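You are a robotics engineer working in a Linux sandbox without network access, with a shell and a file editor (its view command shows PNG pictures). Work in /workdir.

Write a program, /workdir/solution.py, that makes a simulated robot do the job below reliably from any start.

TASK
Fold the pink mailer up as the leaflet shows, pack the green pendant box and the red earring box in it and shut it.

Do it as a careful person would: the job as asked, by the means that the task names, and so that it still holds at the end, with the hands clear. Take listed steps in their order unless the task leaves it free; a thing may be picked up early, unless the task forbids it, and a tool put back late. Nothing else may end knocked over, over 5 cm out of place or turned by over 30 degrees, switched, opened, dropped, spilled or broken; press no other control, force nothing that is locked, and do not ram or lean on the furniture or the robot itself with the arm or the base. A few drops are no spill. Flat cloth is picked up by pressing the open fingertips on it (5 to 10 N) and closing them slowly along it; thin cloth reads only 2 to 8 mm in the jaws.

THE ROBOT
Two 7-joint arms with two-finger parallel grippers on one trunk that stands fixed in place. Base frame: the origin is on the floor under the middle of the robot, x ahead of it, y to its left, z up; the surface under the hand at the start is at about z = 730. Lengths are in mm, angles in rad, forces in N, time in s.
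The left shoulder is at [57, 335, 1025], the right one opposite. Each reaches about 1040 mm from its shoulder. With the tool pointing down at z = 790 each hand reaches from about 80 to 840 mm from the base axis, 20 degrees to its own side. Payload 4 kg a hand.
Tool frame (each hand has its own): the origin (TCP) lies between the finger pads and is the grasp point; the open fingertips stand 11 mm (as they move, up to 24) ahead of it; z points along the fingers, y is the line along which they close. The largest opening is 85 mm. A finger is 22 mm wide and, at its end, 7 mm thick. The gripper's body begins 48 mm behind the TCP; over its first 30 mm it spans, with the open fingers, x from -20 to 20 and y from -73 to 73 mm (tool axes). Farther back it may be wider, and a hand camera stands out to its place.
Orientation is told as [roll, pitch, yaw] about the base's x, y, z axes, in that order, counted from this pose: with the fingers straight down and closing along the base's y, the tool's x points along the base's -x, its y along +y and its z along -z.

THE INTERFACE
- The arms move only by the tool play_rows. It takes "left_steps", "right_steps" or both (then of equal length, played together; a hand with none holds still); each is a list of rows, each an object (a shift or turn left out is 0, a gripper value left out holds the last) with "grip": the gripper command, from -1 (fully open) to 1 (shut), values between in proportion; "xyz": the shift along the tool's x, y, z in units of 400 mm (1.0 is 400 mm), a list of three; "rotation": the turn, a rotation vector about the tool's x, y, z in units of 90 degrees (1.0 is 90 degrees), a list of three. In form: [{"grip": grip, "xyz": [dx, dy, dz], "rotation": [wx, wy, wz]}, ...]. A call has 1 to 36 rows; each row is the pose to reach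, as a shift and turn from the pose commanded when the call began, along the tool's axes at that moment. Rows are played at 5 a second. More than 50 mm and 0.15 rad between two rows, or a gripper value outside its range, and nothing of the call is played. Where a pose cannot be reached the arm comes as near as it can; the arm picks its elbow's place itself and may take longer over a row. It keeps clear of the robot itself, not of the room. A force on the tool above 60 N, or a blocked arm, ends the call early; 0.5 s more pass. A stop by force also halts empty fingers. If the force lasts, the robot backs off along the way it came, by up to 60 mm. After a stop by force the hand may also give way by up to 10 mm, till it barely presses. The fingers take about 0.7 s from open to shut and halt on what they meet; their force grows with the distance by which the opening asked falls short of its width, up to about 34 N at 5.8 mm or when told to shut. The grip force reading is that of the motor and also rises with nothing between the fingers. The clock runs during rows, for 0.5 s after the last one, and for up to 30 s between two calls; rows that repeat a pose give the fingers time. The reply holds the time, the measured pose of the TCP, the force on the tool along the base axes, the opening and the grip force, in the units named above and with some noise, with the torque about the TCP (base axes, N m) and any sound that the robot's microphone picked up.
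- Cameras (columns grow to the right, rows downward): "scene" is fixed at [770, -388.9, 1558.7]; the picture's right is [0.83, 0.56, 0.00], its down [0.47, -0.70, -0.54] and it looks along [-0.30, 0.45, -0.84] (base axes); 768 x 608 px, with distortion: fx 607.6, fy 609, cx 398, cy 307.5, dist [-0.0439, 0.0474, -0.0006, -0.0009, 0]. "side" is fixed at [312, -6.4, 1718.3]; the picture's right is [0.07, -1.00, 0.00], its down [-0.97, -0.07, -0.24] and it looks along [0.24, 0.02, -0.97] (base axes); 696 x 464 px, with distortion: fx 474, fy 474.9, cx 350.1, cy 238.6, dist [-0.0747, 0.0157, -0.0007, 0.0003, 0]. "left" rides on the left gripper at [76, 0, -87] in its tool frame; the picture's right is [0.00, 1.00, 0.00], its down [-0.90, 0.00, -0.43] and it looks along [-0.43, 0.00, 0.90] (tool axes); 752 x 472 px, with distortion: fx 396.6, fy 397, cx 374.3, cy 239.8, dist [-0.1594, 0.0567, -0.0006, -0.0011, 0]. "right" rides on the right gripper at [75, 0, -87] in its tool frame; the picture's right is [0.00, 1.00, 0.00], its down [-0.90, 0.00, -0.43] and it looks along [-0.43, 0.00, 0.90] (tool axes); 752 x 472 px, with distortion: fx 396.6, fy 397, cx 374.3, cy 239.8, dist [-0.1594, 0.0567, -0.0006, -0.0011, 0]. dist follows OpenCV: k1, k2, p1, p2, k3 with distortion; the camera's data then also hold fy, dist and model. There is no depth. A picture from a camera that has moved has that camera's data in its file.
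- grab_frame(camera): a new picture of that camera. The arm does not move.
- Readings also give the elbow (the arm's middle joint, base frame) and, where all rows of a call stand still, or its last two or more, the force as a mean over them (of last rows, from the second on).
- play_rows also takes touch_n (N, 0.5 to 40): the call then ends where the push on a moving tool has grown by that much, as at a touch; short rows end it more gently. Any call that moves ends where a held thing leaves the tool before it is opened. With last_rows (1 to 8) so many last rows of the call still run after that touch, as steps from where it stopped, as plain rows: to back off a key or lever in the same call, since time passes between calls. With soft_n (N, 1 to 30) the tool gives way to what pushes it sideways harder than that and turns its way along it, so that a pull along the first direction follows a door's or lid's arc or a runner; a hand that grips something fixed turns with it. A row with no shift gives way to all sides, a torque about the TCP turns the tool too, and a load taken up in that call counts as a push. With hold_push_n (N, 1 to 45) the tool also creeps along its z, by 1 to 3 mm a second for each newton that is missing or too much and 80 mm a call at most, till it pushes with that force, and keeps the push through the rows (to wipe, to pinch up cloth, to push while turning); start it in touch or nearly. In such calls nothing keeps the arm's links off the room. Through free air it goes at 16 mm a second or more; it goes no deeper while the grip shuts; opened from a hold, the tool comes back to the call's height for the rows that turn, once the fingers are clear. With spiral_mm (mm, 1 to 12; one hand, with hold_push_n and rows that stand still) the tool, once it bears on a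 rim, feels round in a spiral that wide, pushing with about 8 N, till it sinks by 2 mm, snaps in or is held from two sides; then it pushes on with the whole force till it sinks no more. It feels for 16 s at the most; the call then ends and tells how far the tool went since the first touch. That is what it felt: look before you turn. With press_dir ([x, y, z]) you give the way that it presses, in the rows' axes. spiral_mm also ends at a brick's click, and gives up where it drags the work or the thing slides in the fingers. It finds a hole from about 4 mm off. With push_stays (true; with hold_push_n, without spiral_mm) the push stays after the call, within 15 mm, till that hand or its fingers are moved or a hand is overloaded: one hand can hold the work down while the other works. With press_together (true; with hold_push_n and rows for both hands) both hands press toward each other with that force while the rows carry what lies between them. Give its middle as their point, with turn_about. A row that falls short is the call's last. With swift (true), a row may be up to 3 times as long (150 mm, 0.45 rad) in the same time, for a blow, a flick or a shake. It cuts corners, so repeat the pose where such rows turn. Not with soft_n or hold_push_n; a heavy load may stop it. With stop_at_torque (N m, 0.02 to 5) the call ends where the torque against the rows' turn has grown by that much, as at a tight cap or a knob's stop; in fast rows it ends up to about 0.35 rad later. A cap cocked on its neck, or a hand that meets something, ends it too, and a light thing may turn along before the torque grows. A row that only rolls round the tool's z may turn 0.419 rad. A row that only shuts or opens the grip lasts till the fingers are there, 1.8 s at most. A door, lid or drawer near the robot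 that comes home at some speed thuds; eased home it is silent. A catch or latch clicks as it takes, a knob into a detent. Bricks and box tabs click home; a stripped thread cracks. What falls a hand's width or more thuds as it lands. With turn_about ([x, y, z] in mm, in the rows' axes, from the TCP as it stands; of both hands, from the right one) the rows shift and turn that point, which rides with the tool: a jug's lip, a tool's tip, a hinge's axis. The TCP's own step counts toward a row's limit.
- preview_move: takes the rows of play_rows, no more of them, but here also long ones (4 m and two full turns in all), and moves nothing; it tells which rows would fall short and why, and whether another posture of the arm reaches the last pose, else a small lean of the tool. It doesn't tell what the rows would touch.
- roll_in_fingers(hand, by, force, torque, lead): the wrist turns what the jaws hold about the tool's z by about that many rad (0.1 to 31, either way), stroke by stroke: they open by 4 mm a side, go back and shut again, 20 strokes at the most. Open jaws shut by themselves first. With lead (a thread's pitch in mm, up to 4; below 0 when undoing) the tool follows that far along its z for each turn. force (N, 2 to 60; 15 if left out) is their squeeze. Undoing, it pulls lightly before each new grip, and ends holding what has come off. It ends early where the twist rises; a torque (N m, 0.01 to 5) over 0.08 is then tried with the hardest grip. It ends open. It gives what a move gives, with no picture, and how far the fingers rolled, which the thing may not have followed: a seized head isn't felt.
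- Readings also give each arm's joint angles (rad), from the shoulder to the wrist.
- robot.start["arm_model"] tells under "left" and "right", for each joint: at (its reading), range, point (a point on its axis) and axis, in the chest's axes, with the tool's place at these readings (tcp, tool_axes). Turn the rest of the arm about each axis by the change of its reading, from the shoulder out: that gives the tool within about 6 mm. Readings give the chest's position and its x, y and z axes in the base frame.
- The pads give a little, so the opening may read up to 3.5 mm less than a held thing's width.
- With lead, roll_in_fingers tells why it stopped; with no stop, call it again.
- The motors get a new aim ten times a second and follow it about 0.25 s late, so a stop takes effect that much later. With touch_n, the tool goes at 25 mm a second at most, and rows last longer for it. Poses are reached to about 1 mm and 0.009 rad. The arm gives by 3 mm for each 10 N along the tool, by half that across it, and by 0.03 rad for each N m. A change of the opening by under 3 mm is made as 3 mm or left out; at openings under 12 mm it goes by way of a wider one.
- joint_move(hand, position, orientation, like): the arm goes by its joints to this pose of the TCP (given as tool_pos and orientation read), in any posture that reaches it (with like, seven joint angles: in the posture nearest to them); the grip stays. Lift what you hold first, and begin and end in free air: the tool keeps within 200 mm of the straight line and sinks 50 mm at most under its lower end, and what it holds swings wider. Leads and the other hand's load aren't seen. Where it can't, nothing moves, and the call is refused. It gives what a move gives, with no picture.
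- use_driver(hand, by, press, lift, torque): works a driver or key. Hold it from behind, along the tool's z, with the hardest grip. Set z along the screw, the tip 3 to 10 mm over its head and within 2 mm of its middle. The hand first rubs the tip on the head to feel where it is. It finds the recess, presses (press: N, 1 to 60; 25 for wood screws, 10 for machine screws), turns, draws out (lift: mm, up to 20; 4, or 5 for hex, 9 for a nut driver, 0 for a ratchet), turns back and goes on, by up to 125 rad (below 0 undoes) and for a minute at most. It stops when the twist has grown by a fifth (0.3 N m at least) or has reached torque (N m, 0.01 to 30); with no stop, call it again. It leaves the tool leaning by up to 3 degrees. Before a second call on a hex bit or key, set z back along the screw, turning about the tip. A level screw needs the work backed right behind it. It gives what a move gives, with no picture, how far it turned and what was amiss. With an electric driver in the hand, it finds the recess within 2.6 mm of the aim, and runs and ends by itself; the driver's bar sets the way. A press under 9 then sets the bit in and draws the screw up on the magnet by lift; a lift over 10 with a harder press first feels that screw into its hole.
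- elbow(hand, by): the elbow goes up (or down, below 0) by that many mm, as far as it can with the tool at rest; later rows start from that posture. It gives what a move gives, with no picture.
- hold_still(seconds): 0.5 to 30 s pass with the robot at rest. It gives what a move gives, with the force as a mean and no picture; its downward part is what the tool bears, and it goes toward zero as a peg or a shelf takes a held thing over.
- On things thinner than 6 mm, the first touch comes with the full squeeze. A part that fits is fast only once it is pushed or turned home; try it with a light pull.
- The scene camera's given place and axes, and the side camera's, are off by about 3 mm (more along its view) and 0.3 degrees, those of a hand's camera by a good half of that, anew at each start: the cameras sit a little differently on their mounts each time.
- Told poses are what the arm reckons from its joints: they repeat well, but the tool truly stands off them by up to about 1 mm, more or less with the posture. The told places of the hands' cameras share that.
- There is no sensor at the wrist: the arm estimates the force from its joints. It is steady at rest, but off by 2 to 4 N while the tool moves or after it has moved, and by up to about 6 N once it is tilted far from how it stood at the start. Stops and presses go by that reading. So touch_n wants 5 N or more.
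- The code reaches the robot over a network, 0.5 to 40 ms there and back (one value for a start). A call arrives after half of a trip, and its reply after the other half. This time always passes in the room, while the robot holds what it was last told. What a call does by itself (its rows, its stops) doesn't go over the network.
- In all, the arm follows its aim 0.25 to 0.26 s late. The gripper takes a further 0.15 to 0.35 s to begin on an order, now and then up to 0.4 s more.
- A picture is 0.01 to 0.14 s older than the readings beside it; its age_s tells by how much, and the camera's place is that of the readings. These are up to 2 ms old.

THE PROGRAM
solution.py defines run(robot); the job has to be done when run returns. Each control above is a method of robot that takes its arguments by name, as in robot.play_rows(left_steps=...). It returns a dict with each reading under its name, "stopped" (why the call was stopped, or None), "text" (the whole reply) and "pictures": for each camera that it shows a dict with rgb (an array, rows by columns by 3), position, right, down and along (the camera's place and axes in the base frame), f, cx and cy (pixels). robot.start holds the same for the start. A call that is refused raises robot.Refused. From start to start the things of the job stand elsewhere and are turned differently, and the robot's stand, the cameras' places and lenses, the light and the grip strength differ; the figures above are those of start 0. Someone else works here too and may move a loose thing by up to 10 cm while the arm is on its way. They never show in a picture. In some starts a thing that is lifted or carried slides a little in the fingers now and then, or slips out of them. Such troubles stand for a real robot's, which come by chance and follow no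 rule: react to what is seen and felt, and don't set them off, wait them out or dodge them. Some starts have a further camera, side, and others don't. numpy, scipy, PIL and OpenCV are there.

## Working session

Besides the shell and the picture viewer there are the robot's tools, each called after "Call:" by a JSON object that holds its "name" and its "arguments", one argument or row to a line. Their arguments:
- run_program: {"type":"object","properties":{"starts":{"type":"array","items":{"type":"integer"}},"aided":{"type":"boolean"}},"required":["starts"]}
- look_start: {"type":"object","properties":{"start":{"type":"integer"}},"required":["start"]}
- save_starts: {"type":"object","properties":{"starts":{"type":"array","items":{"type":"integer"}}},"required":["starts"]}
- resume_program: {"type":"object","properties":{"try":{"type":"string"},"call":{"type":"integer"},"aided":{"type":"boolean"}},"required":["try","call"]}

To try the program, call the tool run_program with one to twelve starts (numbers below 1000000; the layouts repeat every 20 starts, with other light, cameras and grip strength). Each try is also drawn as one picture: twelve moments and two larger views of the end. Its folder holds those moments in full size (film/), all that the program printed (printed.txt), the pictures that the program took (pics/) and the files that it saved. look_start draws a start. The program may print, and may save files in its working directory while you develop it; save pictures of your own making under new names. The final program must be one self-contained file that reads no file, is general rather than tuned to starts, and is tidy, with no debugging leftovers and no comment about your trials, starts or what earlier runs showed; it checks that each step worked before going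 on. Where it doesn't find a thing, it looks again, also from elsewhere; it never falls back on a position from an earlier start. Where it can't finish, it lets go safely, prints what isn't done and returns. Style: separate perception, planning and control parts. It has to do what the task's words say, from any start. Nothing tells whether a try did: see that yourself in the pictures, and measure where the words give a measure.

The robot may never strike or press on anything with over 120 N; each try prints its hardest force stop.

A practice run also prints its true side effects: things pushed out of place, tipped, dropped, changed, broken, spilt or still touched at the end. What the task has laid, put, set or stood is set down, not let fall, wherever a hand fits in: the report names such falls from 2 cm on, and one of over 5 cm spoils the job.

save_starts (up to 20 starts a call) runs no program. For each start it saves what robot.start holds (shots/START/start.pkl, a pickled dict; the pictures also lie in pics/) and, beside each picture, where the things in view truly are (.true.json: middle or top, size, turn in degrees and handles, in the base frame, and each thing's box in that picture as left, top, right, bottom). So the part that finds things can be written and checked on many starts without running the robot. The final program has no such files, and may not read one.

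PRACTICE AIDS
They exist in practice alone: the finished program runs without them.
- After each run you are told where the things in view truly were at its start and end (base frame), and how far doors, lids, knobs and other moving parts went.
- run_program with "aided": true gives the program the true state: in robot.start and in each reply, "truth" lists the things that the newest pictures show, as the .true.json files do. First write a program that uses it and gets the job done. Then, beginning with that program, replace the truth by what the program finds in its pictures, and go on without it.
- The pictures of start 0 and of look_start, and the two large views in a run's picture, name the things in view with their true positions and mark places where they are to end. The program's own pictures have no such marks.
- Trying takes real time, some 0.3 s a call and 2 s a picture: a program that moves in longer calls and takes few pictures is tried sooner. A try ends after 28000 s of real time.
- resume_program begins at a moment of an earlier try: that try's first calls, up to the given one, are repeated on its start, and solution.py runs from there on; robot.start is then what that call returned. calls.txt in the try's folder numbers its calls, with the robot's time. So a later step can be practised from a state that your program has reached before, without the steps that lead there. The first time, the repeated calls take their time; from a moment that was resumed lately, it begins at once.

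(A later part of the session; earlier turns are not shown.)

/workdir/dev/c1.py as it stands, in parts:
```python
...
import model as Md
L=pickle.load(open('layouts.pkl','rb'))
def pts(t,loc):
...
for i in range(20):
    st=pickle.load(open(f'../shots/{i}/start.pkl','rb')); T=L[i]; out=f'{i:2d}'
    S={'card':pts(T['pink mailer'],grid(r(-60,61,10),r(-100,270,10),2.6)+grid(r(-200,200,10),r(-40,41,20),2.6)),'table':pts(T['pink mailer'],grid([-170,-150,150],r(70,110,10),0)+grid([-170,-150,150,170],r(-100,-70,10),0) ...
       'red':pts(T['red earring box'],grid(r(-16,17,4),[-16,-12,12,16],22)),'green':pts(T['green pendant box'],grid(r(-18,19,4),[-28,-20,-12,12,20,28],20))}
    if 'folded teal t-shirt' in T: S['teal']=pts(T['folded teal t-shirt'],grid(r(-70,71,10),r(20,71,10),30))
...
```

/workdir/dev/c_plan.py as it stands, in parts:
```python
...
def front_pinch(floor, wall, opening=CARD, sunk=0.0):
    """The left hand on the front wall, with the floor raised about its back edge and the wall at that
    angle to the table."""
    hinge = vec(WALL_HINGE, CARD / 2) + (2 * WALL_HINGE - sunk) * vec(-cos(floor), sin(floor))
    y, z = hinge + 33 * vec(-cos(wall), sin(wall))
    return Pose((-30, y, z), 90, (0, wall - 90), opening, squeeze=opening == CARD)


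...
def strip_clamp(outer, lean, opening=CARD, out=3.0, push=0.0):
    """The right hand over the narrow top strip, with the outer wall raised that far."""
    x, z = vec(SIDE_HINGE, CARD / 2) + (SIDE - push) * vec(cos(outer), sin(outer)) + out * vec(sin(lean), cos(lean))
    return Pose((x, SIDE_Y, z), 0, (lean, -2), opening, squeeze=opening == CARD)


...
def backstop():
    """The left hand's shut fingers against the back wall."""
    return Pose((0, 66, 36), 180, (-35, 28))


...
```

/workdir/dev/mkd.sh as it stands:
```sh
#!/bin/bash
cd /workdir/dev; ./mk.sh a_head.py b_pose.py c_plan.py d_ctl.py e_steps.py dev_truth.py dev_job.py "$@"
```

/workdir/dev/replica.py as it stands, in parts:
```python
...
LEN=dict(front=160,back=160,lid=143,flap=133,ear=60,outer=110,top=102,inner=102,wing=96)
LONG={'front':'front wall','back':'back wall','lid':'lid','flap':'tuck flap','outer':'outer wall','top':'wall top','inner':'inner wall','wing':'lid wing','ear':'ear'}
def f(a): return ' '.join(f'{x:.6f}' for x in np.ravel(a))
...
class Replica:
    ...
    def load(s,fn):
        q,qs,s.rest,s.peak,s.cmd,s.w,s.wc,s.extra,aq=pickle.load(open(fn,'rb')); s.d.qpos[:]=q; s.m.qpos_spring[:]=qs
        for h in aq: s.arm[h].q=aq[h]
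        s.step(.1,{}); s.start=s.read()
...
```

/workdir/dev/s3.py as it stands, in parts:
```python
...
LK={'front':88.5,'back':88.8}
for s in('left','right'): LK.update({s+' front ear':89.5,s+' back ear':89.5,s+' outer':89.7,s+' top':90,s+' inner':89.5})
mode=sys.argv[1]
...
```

```bash
cd /workdir; grep -h -o -E "stopped in row.{0,330}" runs/00*/printed.txt | sed -E 's/[0-9]+(\.[0-9]+)?/N/g' | cut -c1-300| sort | uniq -c | sort -rn | head -6; grep -h -o -E "(left|right) joints allow.{0,200}" runs/*/printed.txt | head -2; grep -h -E "^(held|lifted|ajar|up|done|pinched|slid|over|eased|off|down|let go|front|back|behind|in) " runs/020*/printed.txt | cut -c1-150; cat runs/044*/printed.txt | cut -c1-170
```

```text
      3 stopped in row N (right hand): the force on the tool changed by as much as was asked; the commanded pose now lies on the row's line, as far along as the tool got 
      1 stopped in row N (left hand): the force on the tool changed by as much as was asked; the commanded pose now lies on the row's line, as far along as the tool got 
left joints allow a turn about the tool's z of: [0.524, -5.934]
left joints allow a turn about the tool's z of", 'chest position', 'chest axes', 'truth', 'pictures'] []
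held #6 t10 L[26,-138,41|-0,1,-1] R[38,32,4|1,0,40]  |-125 426 6 
ajar #10 t18 L[26,-138,-0|2,2,2] R[38,33,4|0,1,39] front=11 |-126 427 5 
lifted #11 t22 L[27,-114,31|3,-6,3] R[38,33,4|0,1,39] front=41 |-126 427 5 
up #13 t27 L[26,-44,46|3,-2,1] R[38,33,4|0,1,39] front=116 |-126 427 5 
done #15 t31 L[27,-110,86|0,1,-0] R[38,32,32|-1,-1,2] front=63 |-125 427 5 
pinched #18 t38 L[-28,-59,36|1,2,5] R[264,50,170|-1,-0,-0] front=78 |-125 429 5 
slid #19 t40 L[-29,-61,37|0,1,8] R[260,100,170|-1,-1,-0] front=78 |-127 401 0 
held #25 t46 L[-29,-61,36|2,-0,7] R[50,190,5|2,-2,19] front=78 |-127 401 0 
over #27 t57 L[-30,117,132|-1,6,13] R[50,191,4|2,1,19] back=113 front=8 |-128 477 0 tilt113 
eased #28 t59 L[-31,20,132|0,1,2] R[50,191,4|2,1,19] back=63 front=48 |-129 432 0 tilt63 
off #30 t63 L[-30,21,131|1,1,1] R[200,189,55|-3,-1,0] back=62 front=48 |-128 433 0 tilt63 
down #31 t66 L[-29,-42,35|-1,2,8] R[200,190,55|-2,-1,1] back=54 front=110 |-127 400 0 
let go #33 t70 L[-29,-88,94|3,2,0] R[200,190,55|-2,-1,2] back=53 front=54 |-128 402 0 
held #38 t79 L[46,-131,30|-0,1,-1] R[143,-2,7|-0,-1,47] back=53 front=54 |-128 402 0 
front over #40 t90 L[45,-26,31|2,-5,7] R[142,-3,7|1,-2,46] back=53 front=144 LFE=-16 RFE=-16 |-128 402 0 
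front done #41 t92 L[45,-80,91|2,1,-2] R[142,-3,7|1,-2,46] back=53 front=84 LFE=-4 RFE=-4 |-128 402 0 
behind #42 t96 L[45,227,150|1,1,-1] R[142,-3,7|1,-2,46] back=53 front=84 LFE=-4? RFE=-4 |-128 402 0 
in #43 t101 L[46,76,83|1,3,-2] R[142,-2,7|1,-2,46] back=83 front=84 LFE=-4? RFE=-4 |-128 402 0 
back over #45 t111 L[45,28,33|1,7,2] R[142,-2,7|1,-2,46] back=141 front=84 LBE=-9 LFE=-4? RBE=-9 RFE=-4 |-128 401 1 
done #48 t117 L[46,101,55|2,2,-1] R[143,0,35|0,-0,0] back=80 front=84 LFE=-4? RFE=-4 |-127 401 0 
start #3 t371 L[-91,-2,8|1,2,-2] R[-54,-3,9|-2,1,2] back=82 front=86 LBE=90 LFE=90 LI=104 LO=90 LT=76 RBE=80 RFE=84 |-124 400 0 w0,0
  #6 play_rows:  ['heard: click, click']
home #6 t377 L[-74,-4,66|0,-2,32] R[121,-4,120|-0,-0,-0] front=88 LI=94 LT=86 RW=-1 |-124 400 0 w0,0
held #12 t391 L[-36,-8,5|4,1,44] R[237,0,39|-1,0,1] back=88 |-124 398 0 w0,0
ajar #16 t399 L[-36,-8,5|3,1,44] R[237,0,0|-1,-0,1] RI=5 |-124 398 0 w0,0
lifted #17 t403 L[-36,-8,5|3,1,43] R[210,0,33|4,0,4] front=87 RI=32 RT=14 |-125 398 0 w0,0
arc #19 t412 L[-36,-8,5|2,1,44] R[89,1,104|1,-2,0] RBE=87 RI=53 RO=68 RT=12 |-125 399 0 w0,0
raised #20 t415 L[-36,-8,5|2,1,44] R[215,1,140|-2,-0,0] RBE=84 RFE=86 RI=28 |-125 399 0 w0,0
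ready #21 t419 L[-36,-8,5|2,1,44] R[139,-4,51|-1,0,1] RO=34 RT=1 |-125 399 0 w0,50
clamped #23 t427 L[-36,-8,5|2,1,44] R[96,-4,68|2,-2,-1] RBE=88 RFE=88 RI=6 RO=79 RT=-4 |-125 399 0 w0,3
creased #25 t436 L[-37,-7,5|1,1,43] R[143,-3,24|14,-1,12] RBE=84 RI=4 RO=17 RT=96 |-125 399 0 w0,3
free #27 t442 L[-37,-7,5|0,1,45] R[175,-4,125|-1,-0,1] RBE=85 RFE=86 RI=16 RO=53 RT=51 |-125 399 0 w0,45
steady #31 t446 L[-78,0,67|2,-3,25] R[176,-3,125|-1,0,0] front=88 LI=91 LT=90 RO=38 |-125 399 0 w0,45
roll #33 t451 L[-78,1,67|1,-3,26] R[72,-3,72|3,-1,1] RBE=89 RFE=89 RI=21 RO=89 |-125 399 0 w0,45
roll #34 t454 L[-78,1,67|2,-3,25] R[66,-3,33|1,1,2] RI=41 |-125 399 0 w0,37
roll #35 t455 L[-78,1,67|2,-3,25] R[69,-4,10|2,-1,4] RI=59 RO=90 |-125 399 0 w0,32
squeezed #36 t456 L[-77,1,67|2,-4,24] R[80,-4,10|1,0,5] LI=89 LT=91 RI=107 |-125 399 0 w0,9
  #37 play_rows:  ['heard: click, click']
dragged #37 t459 L[-77,1,67|2,-2,23] R[80,-3,10|9,-7,40] RI=98 |-125 400 0 w0,9
over #39 t463 L[-77,1,67|2,-3,24] R[75,-4,74|-1,0,1] back=89 RI=96 |-125 400 0 w0,0
home #40 t465 L[-77,2,67|2,-3,24] R[73,-4,66|3,-4,23] RI=86 |-125 400 0 w0,0
side done #43 t468 L[-79,0,99|2,2,-0] R[74,-4,99|0,0,1]  |-125 399 0 w0,0
end #44 t468 L[-79,0,99|2,2,-0] R[74,-4,99|0,0,1] RT=93 |-125 399 0 w0,0
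```

```bash
cd /workdir/dev; mkdir -p old; cp a_head.py b_pose.py c_plan.py d_ctl.py e_steps.py dev_job.py old/; cat > a_head.py <<'E'
"""Folds a card mailer, packs two small boxes into it and shuts it.

Lengths are in mm, angles in degrees, forces in N. All work is done in the bench frame: x to the robot's
right, y away from it, z up from the table. The mailer's own frame has the same axes when it lies square
with its lid away from the robot, and its origin under the middle of its floor. A thing's state is a dict
of its place (x, y, yaw) and of how far each of its panels is folded.
"""
import re
from collections import defaultdict

import cv2
import numpy as np
from scipy import ndimage
from scipy.spatial.transform import Rotation

TABLE_HEIGHT = 730.0
TO_BENCH = np.array([[0.0, -1.0, 0.0], [1.0, 0.0, 0.0], [0.0, 0.0, 1.0]])
LEFT, RIGHT = "left", "right"
OTHER = {LEFT: RIGHT, RIGHT: LEFT}
SIGN = {LEFT: -1, RIGHT: 1}
PLACE = ("x", "y", "yaw")


class Mishap(Exception):
    """Something that spoils one go at a step, which can then be begun anew."""


class Trouble(Exception):
    """Something that keeps the job from going on."""


def vec(*values):
    return np.array(values, float)


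def cos(degrees):
    return np.cos(np.radians(degrees))


def sin(degrees):
    return np.sin(np.radians(degrees))


def unit(vectors):
    return vectors / np.maximum(np.linalg.norm(vectors, axis=-1, keepdims=True), 1e-9)


def turn(axis, degrees):
    """The rotation by so many degrees about a unit axis."""
    x, y, z = axis
    cross = np.array([[0.0, -z, y], [z, 0.0, -x], [-y, x, 0.0]])
    return np.eye(3) + sin(degrees) * cross + (1 - cos(degrees)) * cross @ cross


def spin(degrees):
    return turn((0, 0, 1), degrees)


def from_base(point):
    return TO_BENCH @ np.asarray(point, float) - vec(0, 0, TABLE_HEIGHT)


def state_at(place, angles=()):
    return defaultdict(float, {**dict(angles), **dict(zip(PLACE, place))})


def place_of(state):
    return vec(*(state[name] for name in PLACE))

E
cat > p_see.py <<'E'

# ---------------------------------------------------------------- perception: the shapes of the things

CARD = 2.6


class Shape:
    """A thing of flat panels, each given as name: (parent, point on its hinge, hinge axis, outline) in the
    plane in which they all lie when unfolded. The first panel lies level at the given height."""

    def __init__(self, panels, colour, thickness=0.0, height=0.0, spacing=6.0):
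        self.panels, self.colour, self.thickness, self.height = panels, colour, thickness, height
        outlines = [np.array(panel[3], float) for panel in panels.values()]
        self.corner = np.floor(np.vstack(outlines).min(axis=0)) - 4
        columns, rows = (np.vstack(outlines).max(axis=0) + 5 - self.corner).astype(int) * 2
        self.chart = np.full((rows, columns), -1, np.int16)
        for index, outline in enumerate(outlines):
            cv2.fillPoly(self.chart, [np.round((outline - self.corner) * 2).astype(np.int32)], index)
        rim = []
        for index, outline in enumerate(outlines):
            sense = np.sign(cv2.contourArea(outline.astype(np.float32), oriented=True))
            for start, end in zip(outline, np.roll(outline, -1, axis=0)):
                count, (x, y) = int(np.linalg.norm(end - start) / spacing + 0.4), sense * unit(end - start)
                rim += [(*start + (end - start) * (step + 0.5) / count, 0, y, -x, 0, index) for step in range(count)]
        rim = np.array(rim)
        self.rim, self.outward, self.owner = rim[:, :3], rim[:, 3:6], rim[:, 6].astype(int)
        self.cut = self.panel_at(self.rim + 1.2 * self.outward) < 0

    def panel_at(self, points):
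        """The number of the panel under each point of the unfolded plane, or -1."""
        cell = np.clip(np.round((points[..., :2] - self.corner) * 2), 0, np.array(self.chart.shape[::-1]) - 1).astype(int)
        return self.chart[cell[..., 1], cell[..., 0]]

    def frames(self, state):
        """The rotations and shifts that take each panel's middle plane to where it is."""
        frames = {}
        for name, (parent, point, axis, _) in self.panels.items():
            if parent is None:
                frames[name] = spin(state["yaw"]), vec(state["x"], state["y"], self.height + self.thickness / 2)
            else:
                (axes, shift), fold, point = frames[parent], turn((*axis, 0), state[name]), vec(*point, 0)
                frames[name] = axes @ fold, axes @ (point - fold @ point) + shift
        return tuple(np.array(part) for part in zip(*frames.values()))

    def skin(self, state, spacing):
        """Points spread evenly over all panels."""
        rows, columns = np.mgrid[spacing:self.chart.shape[0]:2 * spacing, spacing:self.chart.shape[1]:2 * spacing]
        owner = self.chart[rows, columns]
        flat = np.dstack([columns / 2 + self.corner[0], rows / 2 + self.corner[1], 0 * rows])[owner >= 0]
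        return carried(self.frames(state), owner[owner >= 0], flat)

    def crossings(self, frames, eye, points):
        """For each panel and point, at what share of the way from the eye to the point the line of sight
        meets that panel; inf where it passes it by."""
        axes, shifts = frames
        start = np.einsum("pi,pij->pj", eye - shifts, axes)[:, None]
        way = (points - eye) @ axes
        share = -start[..., 2] / np.where(np.abs(way[..., 2]) < 1e-6, 1e-6, way[..., 2])
        met = self.panel_at(start + share[..., None] * way) == np.arange(len(axes))[:, None]
        return np.where(met & (share > 0), share, np.inf)

    def outline(self, frames, eye):
        """The rim points at which the thing's colour ends, as seen from the eye: their panels, where they
        lie on the unfolded face that is turned to the eye, and which way the colour ends in the room."""
        axes = frames[0][self.owner]
        sight = unit(carried(frames, self.owner, self.rim) - eye)
        facing = -np.sum(sight * axes[:, :, 2], axis=1)
        flat = self.rim + np.sign(facing)[:, None] * vec(0, 0, self.thickness / 2)
        points, outward = carried(frames, self.owner, flat), np.einsum("nij,nj->ni", axes, self.outward)
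        across = unit(np.cross(np.cross(axes[:, :, 2], outward), sight))
        across *= np.sign(np.sum(across * outward, axis=1))[:, None]
        others = np.arange(len(frames[0]))[:, None] != self.owner
        inside, outside = (np.where(others, self.crossings(frames, eye, points + step * across), np.inf).min(axis=0)
                           for step in (-3, 3.5))
        cut_shows = self.cut & (np.sum(outward * sight, axis=1) < -0.55) & (outside > 1.01)
        usable = (inside > 0.995) & (np.abs(facing) > 0.17) & (np.isinf(outside) | cut_shows)
        return self.owner[usable], flat[usable], across[usable]


def carried(frames, owner, flat):
    return np.einsum("nij,nj->ni", frames[0][owner], flat) + frames[1][owner]


def mailer_shape():
    def whole(half):
        return half + [(-x, y) for x, y in reversed(half) if x]

    panels = {
        "floor": (None, None, None, whole([(83, -54), (83, 54)])),
        "front wall": ("floor", (0, -54), (-1, 0), whole([(0, -108), (7, -111), (10, -118), (80, -118), (80, -54)])),
        "back wall": ("floor", (0, 54), (1, 0), whole([(80, 54), (80, 119)])),
        "lid": ("back wall", (0, 119), (1, 0), whole([(71.5, 119), (71.5, 223.6)])),
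        "flap": ("lid", (0, 223.6), (1, 0), whole([(66.5, 223.6), (66.5, 261), (64, 271), (57, 278), (47, 280.5)]))}
    right_half = {
        "front ear": ("front wall", [(80, -57), (80, -116), (105, -115), (128, -101), (128, -61), (124, -57)]),
        "back ear": ("back wall", [(80, 57), (124, 57), (128, 61), (128, 102), (105, 116), (80, 117)]),
        "outer wall": ("floor", [(83, -55), (148.2, -55), (148.2, 55), (83, 55)]),
        "strip": ("outer wall", [(148.2, -51), (155, -51), (155, 51), (148.2, 51)]),
        "inner wall": ("strip", [(155, -51), (218.5, -48), (218.5, 48), (155, 51)]),
        "wing": ("lid", [(71.5, 121.5), (84, 123), (95, 128), (105, 136), (115, 147), (126.5, 165), (126.5, 196), (71.5, 217)])}
    for side, sign in SIGN.items():
        for name, (parent, outline) in right_half.items():
            outline = [(sign * x, y) for x, y in outline]
            panels[f"{side} {name}"] = (parent if parent in panels else f"{side} {parent}", outline[0], (0, -sign), outline)
    return Shape(panels, "pink", CARD)


class Box(Shape):
    """A shut box: its top, with four sides folded down from it."""

    def __init__(self, name, colour, size):
        self.name, (self.width, self.length, height) = name, size
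        corners = [vec(self.width * x, self.length * y) / 2 for x, y in ((-1, -1), (1, -1), (1, 1), (-1, 1))]
        panels = {"top": (None, None, None, corners)}
        for index, (start, end) in enumerate(zip(corners, corners[1:] + corners[:1])):
            down = unit(start + end) * height
            panels[f"side {index}"] = ("top", start, unit(end - start), [start, end, end + down, start + down])
        super().__init__(panels, colour, height=height, spacing=4.0)
        self.cut[:] = False

    def state(self, place):
        return state_at(place, {name: 90.0 for name in self.panels})

    def probes(self):
        """Points on the top, which have its colour, and around it, which have not, with their weights."""
        top = self.owner == 0
        points = np.vstack([self.rim[top] * 0.8, self.rim[top] * 0.45, self.rim[top] + 16 * self.outward[top]])
        return points + vec(0, 0, self.height), np.repeat([0.5, 0.5, -1.0], top.sum()) / top.sum()


MAILER = mailer_shape()
GREEN_BOX = Box("green pendant box", "green", (50.0, 72.0, 20.0))
RED_BOX = Box("red earring box", "red", (46.0, 46.0, 22.0))


# ---------------------------------------------------------------- perception: pictures and fits

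def ramp(values, low, high):
    return np.clip((values - low) / (high - low), 0, 1)


class Picture:
    """A camera's picture as maps of how well each pixel shows each colour, and the way from room to pixel."""

    def __init__(self, camera, data):
        self.camera, self.eye = camera, from_base(data["position"])
        self.axes = TO_BENCH @ np.column_stack([data["right"], data["down"], data["along"]])
        self.focal, self.centre = vec(data["f"], data.get("fy", data["f"])), vec(data["cx"], data["cy"])
        self.distortion = data.get("dist", [0.0] * 5)
        red, green, blue = np.moveaxis(cv2.GaussianBlur(data["rgb"].astype(np.float32), (0, 0), 0.7), -1, 0)
        total = red + green + blue + 30
        magenta, warm = (red + blue - 2 * green) / total, (red - blue) / total
        dark = total < 0.3 * np.percentile(total[::4, ::4], 75)
        black = dark & (np.abs(magenta) < 0.07) & (np.abs(warm) < 0.12)
        fingers = ndimage.maximum_filter(ndimage.minimum_filter(black, 7), 13)
        self.maps = {name: np.where(fingers, np.nan, values).astype(np.float32) for name, values in (
            ("pink", ramp(magenta, 0.0, 0.11) * ramp(warm, -0.02, 0.04)),
            ("red", ramp(magenta, 0.16, 0.23) * ramp(warm, 0.1, 0.18)),
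            ("green", ramp(-magenta, 0.05, 0.17) * ramp(warm, -0.14, -0.1)))}
        self.maps["not table"] = (dark | (np.abs(magenta + 0.02) > 0.075) | (np.abs(warm - 0.04) > 0.16)).astype(np.float32)

    def pixels(self, points, offsets):
        """Where points show, given the cameras' offsets from their told places (shift and small turn)."""
        offset = offsets[self.camera]
        local = (points - self.eye) @ self.axes
        local = local + offset[:3] + np.cross(np.radians(offset[3:]), local)
        depth = np.maximum(local[..., 2], 1e-3)
        x, y = local[..., 0] / depth, local[..., 1] / depth
        k1, k2, p1, p2, k3 = self.distortion
        square = np.minimum(x * x + y * y, 2.0)
        bend = 1 + square * (k1 + square * (k2 + square * k3))
        return np.stack([x * bend + 2 * p1 * x * y + p2 * (square + 2 * x * x),
                         y * bend + 2 * p2 * x * y + p1 * (square + 2 * y * y)], axis=-1) * self.focal + self.centre

    def read(self, colour, pixels):
        """The colour's map at a table of pixels; nan where nothing is known."""
        pixels = np.clip(pixels, -9, 9999).astype(np.float32)
        return cv2.remap(self.maps[colour], pixels[..., 0], pixels[..., 1], cv2.INTER_LINEAR, borderValue=np.nan)


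class Edges:
    """Where a shape's colour ends in a picture, within so many pixels of where its state says it should."""

    def __init__(self, shape, frames, picture, offsets, within):
        self.picture = picture
        owner, flat, across = shape.outline(frames, picture.eye)
        points = carried(frames, owner, flat)
        pixels = picture.pixels(points, offsets)
        normals = unit(picture.pixels(points + across, offsets) - pixels)
        steps = np.arange(-within - 3, within + 4)
        lines = pixels[:, None] + steps[:, None] * normals[:, None]
        values = picture.read(shape.colour, lines) if len(lines) else np.zeros((0, len(steps)))
        known = np.isfinite(values[:, within:within + 7]).all(axis=1)
        drops = np.nan_to_num(values[:, :-4] + values[:, 1:-3] - values[:, 3:-1] - values[:, 4:]) / 2
        best = 1 + np.argmax((drops * np.exp(-(steps[2:-2] / (within + 1)) ** 2))[:, 1:-1], axis=1)
        before, peak, after = (np.take_along_axis(drops, best[:, None] + step, axis=1)[:, 0] for step in (-1, 0, 1))
        shift = steps[2:-2][best] + np.clip((after - before) / np.maximum(4 * peak - 2 * (before + after), 1e-3), -1, 1)
        self.owner, self.flat, self.normals = owner[known], flat[known], normals[known]
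        self.found, self.strength = (pixels + shift[:, None] * normals)[known], ramp(peak, 0.12, 0.4)[known]

    def misses(self, frames, offsets):
        pixels = self.picture.pixels(carried(frames, self.owner, self.flat), offsets)
        return np.sum((pixels - self.found) * self.normals, axis=1)


class Fit:
    """Brings a shape's state into line with pictures."""

    def __init__(self, shape, state, pictures, offsets):
        self.shape, self.state, self.pictures, self.offsets = shape, state.copy(), pictures, offsets.copy()

    def edges(self, within):
        frames = self.shape.frames(self.state)
        return [Edges(self.shape, frames, picture, self.offsets, within) for picture in self.pictures]

    def strengths(self, within=2, panel=None):
        """How clearly each point of the outline, or of one panel's part in it, is seen where it should be."""
        return np.concatenate([edges.strength if panel is None else edges.strength[edges.owner == list(self.shape.panels).index(panel)]
                               for edges in self.edges(within)])

    def support(self, panel=None):
        strengths = self.strengths(panel=panel)
        return strengths.sum() / (len(strengths) + 2)

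    def search(self, points, weights, centre, reach, yaws, cell):
        """Takes the place near the centre at which the weighted points show the colour best; gives how well."""
        count, margin = int(reach / cell), int(np.linalg.norm(points[:, :2], axis=1).max() / cell) + 2
        steps, size = np.arange(-count - margin, count + margin + 1) * cell, 2 * count + 1
        x, y = np.meshgrid(centre[0] + steps, centre[1] + steps)
        levels, layers = np.round(points[:, 2] / 21) * 21, {}
        for level in set(levels):
            grid = np.dstack([x, y, np.full_like(x, level)])
            seen = np.array([picture.read(self.shape.colour, picture.pixels(grid, self.offsets)) for picture in self.pictures])
            layers[level] = ((np.nansum(seen, axis=0) + 0.03) / (np.isfinite(seen).sum(axis=0) + 0.1)).astype(np.float32)
        best = -np.inf
        for yaw in yaws:
            cells = np.round((points @ spin(yaw).T)[:, :2] / cell).astype(int) + margin
            score = sum(np.float32(weight) * layers[level][row:row + size, column:column + size]
                        for (column, row), level, weight in zip(cells, levels, weights))
            if score.max() > best:
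                row, column = np.unravel_index(score.argmax(), score.shape)
                best = score.max()
                self.state.update(x=x[0, column + margin], y=y[row + margin, 0], yaw=float(yaw))
        return best

    def scan(self, hinge, angles):
        """Takes the fold of a hinge at which most of the outline is seen."""
        def score(angle):
            self.state[hinge] = angle
            return np.sum(self.strengths(3) - 0.45)
        self.state[hinge] = float(max(angles, key=score))

    def refine(self, hinges=(), cameras=(), widths=(12, 7, 4, 3)):
        """Shifts the place, these hinges and these cameras' offsets till the outline lies on the edges."""
        names = [*PLACE, *hinges]
        spread = np.concatenate([[15, 15, 8], [15] * len(hinges), *[[1.0, 1.0, 1.3, 0.1, 0.1, 0.1]] * len(cameras)])
        first = np.concatenate([[self.state[name] for name in names], *[self.offsets[camera] for camera in cameras]])

        def misses(shares, found):
            values = first + shares * spread
            self.state.update(zip(names, values))
            self.offsets.update(zip(cameras, values[len(names):].reshape(-1, 6)))
            frames = self.shape.frames(self.state)
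            return np.concatenate([edges.misses(frames, self.offsets) for edges in found])

        shares = np.zeros(len(spread))
        for within in widths:
            found = self.edges(within)
            strength = np.concatenate([edges.strength for edges in found])
            miss = misses(shares, found)
            slopes = np.column_stack([(misses(shares + step, found) - miss) / 0.01 for step in 0.01 * np.eye(len(shares))])
            change = np.zeros(len(shares))
            for scale in (within / 2, within / 3, within / 3):
                weights = strength / (1 + ((miss + slopes @ change) / scale) ** 2) ** 2 / 8
                change = -np.linalg.solve(slopes.T * weights @ slopes + np.eye(len(shares)), slopes.T @ (weights * miss) + shares)
            shares = shares + change
            misses(shares, found)
        return self

E
cat > v1.py <<'E'
import sys,time,pickle,numpy as np,cv2
G={}; exec(compile(open('a_head.py').read()+open('p_see.py').read(),'see','exec'),G); globals().update(G)
L=pickle.load(open('layouts.pkl','rb'))
def tp(t): return vec(-t['centre'][1],t['centre'][0],(t['yaw']+270)%360-180)
def draw(fit,k,rgb):
    im=cv2.resize(np.ascontiguousarray(rgb[...,::-1]),None,fx=2,fy=2,interpolation=cv2.INTER_CUBIC); e=fit.edges(2)[k]; fr=fit.shape.frames(fit.state)
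    for p,s in zip(e.picture.pixels(carried(fr,e.owner,e.flat),fit.offsets),e.strength): cv2.circle(im,tuple(np.round(p*2+.5).astype(int)),2,(0,200,0) if s>.5 else (255,0,0),-1)
    return im
if __name__=='__main__':
  E=[]
  for i in range(20):
    st=pickle.load(open(f'../shots/{i}/start.pkl','rb')); t0=time.time(); P={n:Picture(n,d) for n,d in st['pictures'].items() if n!='side'}; off=defaultdict(lambda:np.zeros(6))
    f=Fit(MAILER,state_at((0,0,0)),list(P.values()),off); pts=MAILER.skin(f.state,22)
    sc=f.search(pts,np.full(len(pts),1/len(pts)),(-60,480),380,range(-180,180,5),7); c=place_of(f.state)-tp(L[i]['pink mailer']); t1=time.time()
    f.pictures=[P['left'],P['right']]; f.refine(); e=place_of(f.state)-tp(L[i]['pink mailer']); E.append(e)
    out=f'{i} sc{sc:.2f} {np.round(c)} {np.round(e,1)} sup{f.support():.2f} n{len(f.strengths())} t{t1-t0:.1f},{time.time()-t1:.1f}'
    if i==8: cv2.imwrite('../view/z.png',draw(f,0,st['pictures']['left']['rgb']))
    for B in(GREEN_BOX,RED_BOX):
        g=Fit(B,B.state((0,0,0)),list(P.values()),off); sc=g.search(*B.probes(),(50,560),380,range(-90,90,10) if B is GREEN_BOX else range(-45,45,10),4); c=place_of(g.state)-tp(L[i][B.name])
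        g.pictures=f.pictures; g.refine(widths=(8,5,3,3)); out+=f' | {sc:.2f} {np.round(c)} {np.round(place_of(g.state)-tp(L[i][B.name]),1)} {g.support():.2f}'
    print(out)
  print(np.mean(E,0),np.std(E,0))
E
python3 v1.py
```

```text
0 sc0.90 [-1. -3. -1.] [-1.4 -2.9  0.5] sup0.93 n294 t0.2,0.0 | 0.79 [-1. -5. -3.] [-0.5  3.2 -0.4] 0.92 | 0.66 [ 0. -4.  7.] [-1.  -2.4  0.8] 0.68
1 sc0.93 [ 2. -3.  2.] [ 1.3 -1.5 -0. ] sup0.98 n316 t0.1,0.0 | 0.77 [-10.  -9.   8.] [ 0.3 -4.5  0.7] 0.83 | 0.69 [-9. -3. -5.] [ 0.1 -3.3 -2. ] 0.66
2 sc0.95 [-2.  4.  0.] [1.4 0.7 0.4] sup0.97 n407 t0.1,0.0 | 0.63 [-4. -9.  9.] [-0.3  1.6  1. ] 0.90 | 0.74 [ 2.  0. -2.] [ 0.7  0.6 -0.4] 0.63
3 sc0.95 [-1. -6.  0.] [ 0.7  0.7 -0.1] sup0.89 n315 t0.1,0.0 | 0.82 [-7. -8.  2.] [ 2.2 -1.   0.3] 0.86 | 0.61 [-5. -5. -5.] [ 2.6 -0.9 -0.1] 0.64
4 sc0.94 [4. 6. 1.] [ 2.9 -1.1  0.4] sup0.93 n217 t0.1,0.0 | 0.79 [-10.  -6.  -1.] [ 4.6 -2.3  0.1] 0.92 | 0.60 [-7. -1.  0.] [-4.5 -2.8  0.2] 0.33
5 sc0.93 [ 5. -2.  2.] [3.1 0.4 0.1] sup0.81 n217 t0.1,0.0 | 0.73 [-10.  -5.   4.] [ 0.9 -3.8 -0. ] 0.80 | 0.64 [-11.  -2.   3.] [-0.5 -2.6  0.6] 0.65
6 sc0.84 [11.  0.  0.] [3.7 0.7 0.3] sup0.93 n235 t0.1,0.0 | 0.49 [-2.  2.  0.] [ 1.7  1.  -0.2] 0.75 | 0.35 [ 1. -1. -5.] [ 1.4  0.4 -0.4] 0.62
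7 sc0.95 [ 7.  7. -1.] [3.1 3.2 0.1] sup0.97 n286 t0.1,0.0 | 0.84 [ 0. -5. -2.] [ 1.9 -2.5  0. ] 0.63 | 0.72 [0. 2. 4.] [ 2.1 -1.4  0.7] 0.66
8 sc0.92 [13.  6.  2.] [ 1.1 -1.2  0. ] sup0.99 n268 t0.1,0.0 | 0.86 [-3. -1. -3.] [ 3.4 -2.6 -1.1] 0.92 | 0.71 [-6.  0.  4.] [-2.9 -2.8  0.5] 0.70
9 sc0.92 [ 5. -1.  0.] [-0.6  1.8  0.3] sup0.97 n325 t0.1,0.0 | 0.78 [-2. -6. -8.] [-1.3 -1.6 -0.7] 0.84 | 0.70 [ 3. -5.  9.] [-0.3 -2.1  1.4] 0.58
10 sc0.95 [10.  6.  2.] [0.3 0.8 0.3] sup0.98 n394 t0.1,0.0 | 0.81 [-5. -7. -6.] [ 1.  -1.6 -1.4] 0.93 | 0.71 [-1. -1.  1.] [ 3.1 -3.8 -0.4] 0.58
11 sc0.94 [2. 3. 0.] [ 1.1  1.7 -0.1] sup0.96 n190 t0.1,0.0 | 0.90 [ 1. -1. -1.] [ 2.7 -2.  -0.1] 0.85 | 0.75 [ 2. -3. 11.] [ 2.8 -2.2  0.3] 0.57
12 sc0.94 [1. 6. 2.] [0.6 3.1 0.3] sup0.95 n406 t0.1,0.0 | 0.74 [-3.  0.  5.] [ 1.6  2.3 -0.4] 0.92 | 0.66 [-11.  -3.  -5.] [ 0.8  0.9 -0.5] 0.82
13 sc0.93 [10. -3.  0.] [-0.9  0.6  0.3] sup0.98 n298 t0.1,0.0 | 0.83 [-7. -7. -5.] [-0.7 -0.9 -0.6] 0.80 | 0.72 [-6. -4. -3.] [ 0.2 -1.   0.1] 0.72
14 sc0.96 [-2. -1.  0.] [ 1.5 -0.9  0.6] sup0.99 n336 t0.1,0.0 | 0.83 [-11.  -8.   4.] [ 0.3 -3.9  0.1] 0.86 | 0.66 [-4. -2.  4.] [-3.2 -1.2  0.9] 0.68
15 sc0.95 [ 3.  2. -1.] [ 0.9  0.1 -0.3] sup0.93 n392 t0.1,0.0 | 0.82 [-3. -1. -1.] [ 1.5 -0.6  0.1] 0.91 | 0.74 [ 0. -2. -4.] [ 1.6 -1.3 -0.3] 0.67
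16 sc0.95 [6. 0. 2.] [ 0.7 -2.8  0.3] sup0.96 n330 t0.1,0.0 | 0.80 [ 1. -7. -5.] [-0.9 -0.8 -0.2] 0.87 | 0.69 [ 8. -5.  2.] [ 2.8 -6.2 -0.5] 0.61
17 sc0.95 [-1.  0.  0.] [-0.3  1.8  0.4] sup0.97 n267 t0.1,0.0 | 0.87 [-2.  3. -4.] [-1.2 -0.4  0.2] 0.79 | 0.72 [-1.  2.  4.] [-0.4  0.1  0.4] 0.55
18 sc0.94 [ 2. -2. -1.] [-0.8  0.4  0.3] sup0.95 n353 t0.1,0.0 | 0.83 [-7. -6.  3.] [-2.  -2.9  0. ] 0.76 | 0.50 [-6. -2. -3.] [-0.8 -1.4 -1. ] 0.74
19 sc0.66 [1. 7. 1.] [2.6 0.9 0.7] sup0.96 n172 t0.1,0.0 | 0.84 [-5.  1.  3.] [-1.6 -2.4  0.6] 0.82 | 0.73 [-3. -2. -5.] [ 3.6 -1.2 -1.3] 0.89
[1.05686447 0.3303109  0.23585699] [1.42768171 1.61685415 0.24012108]
```

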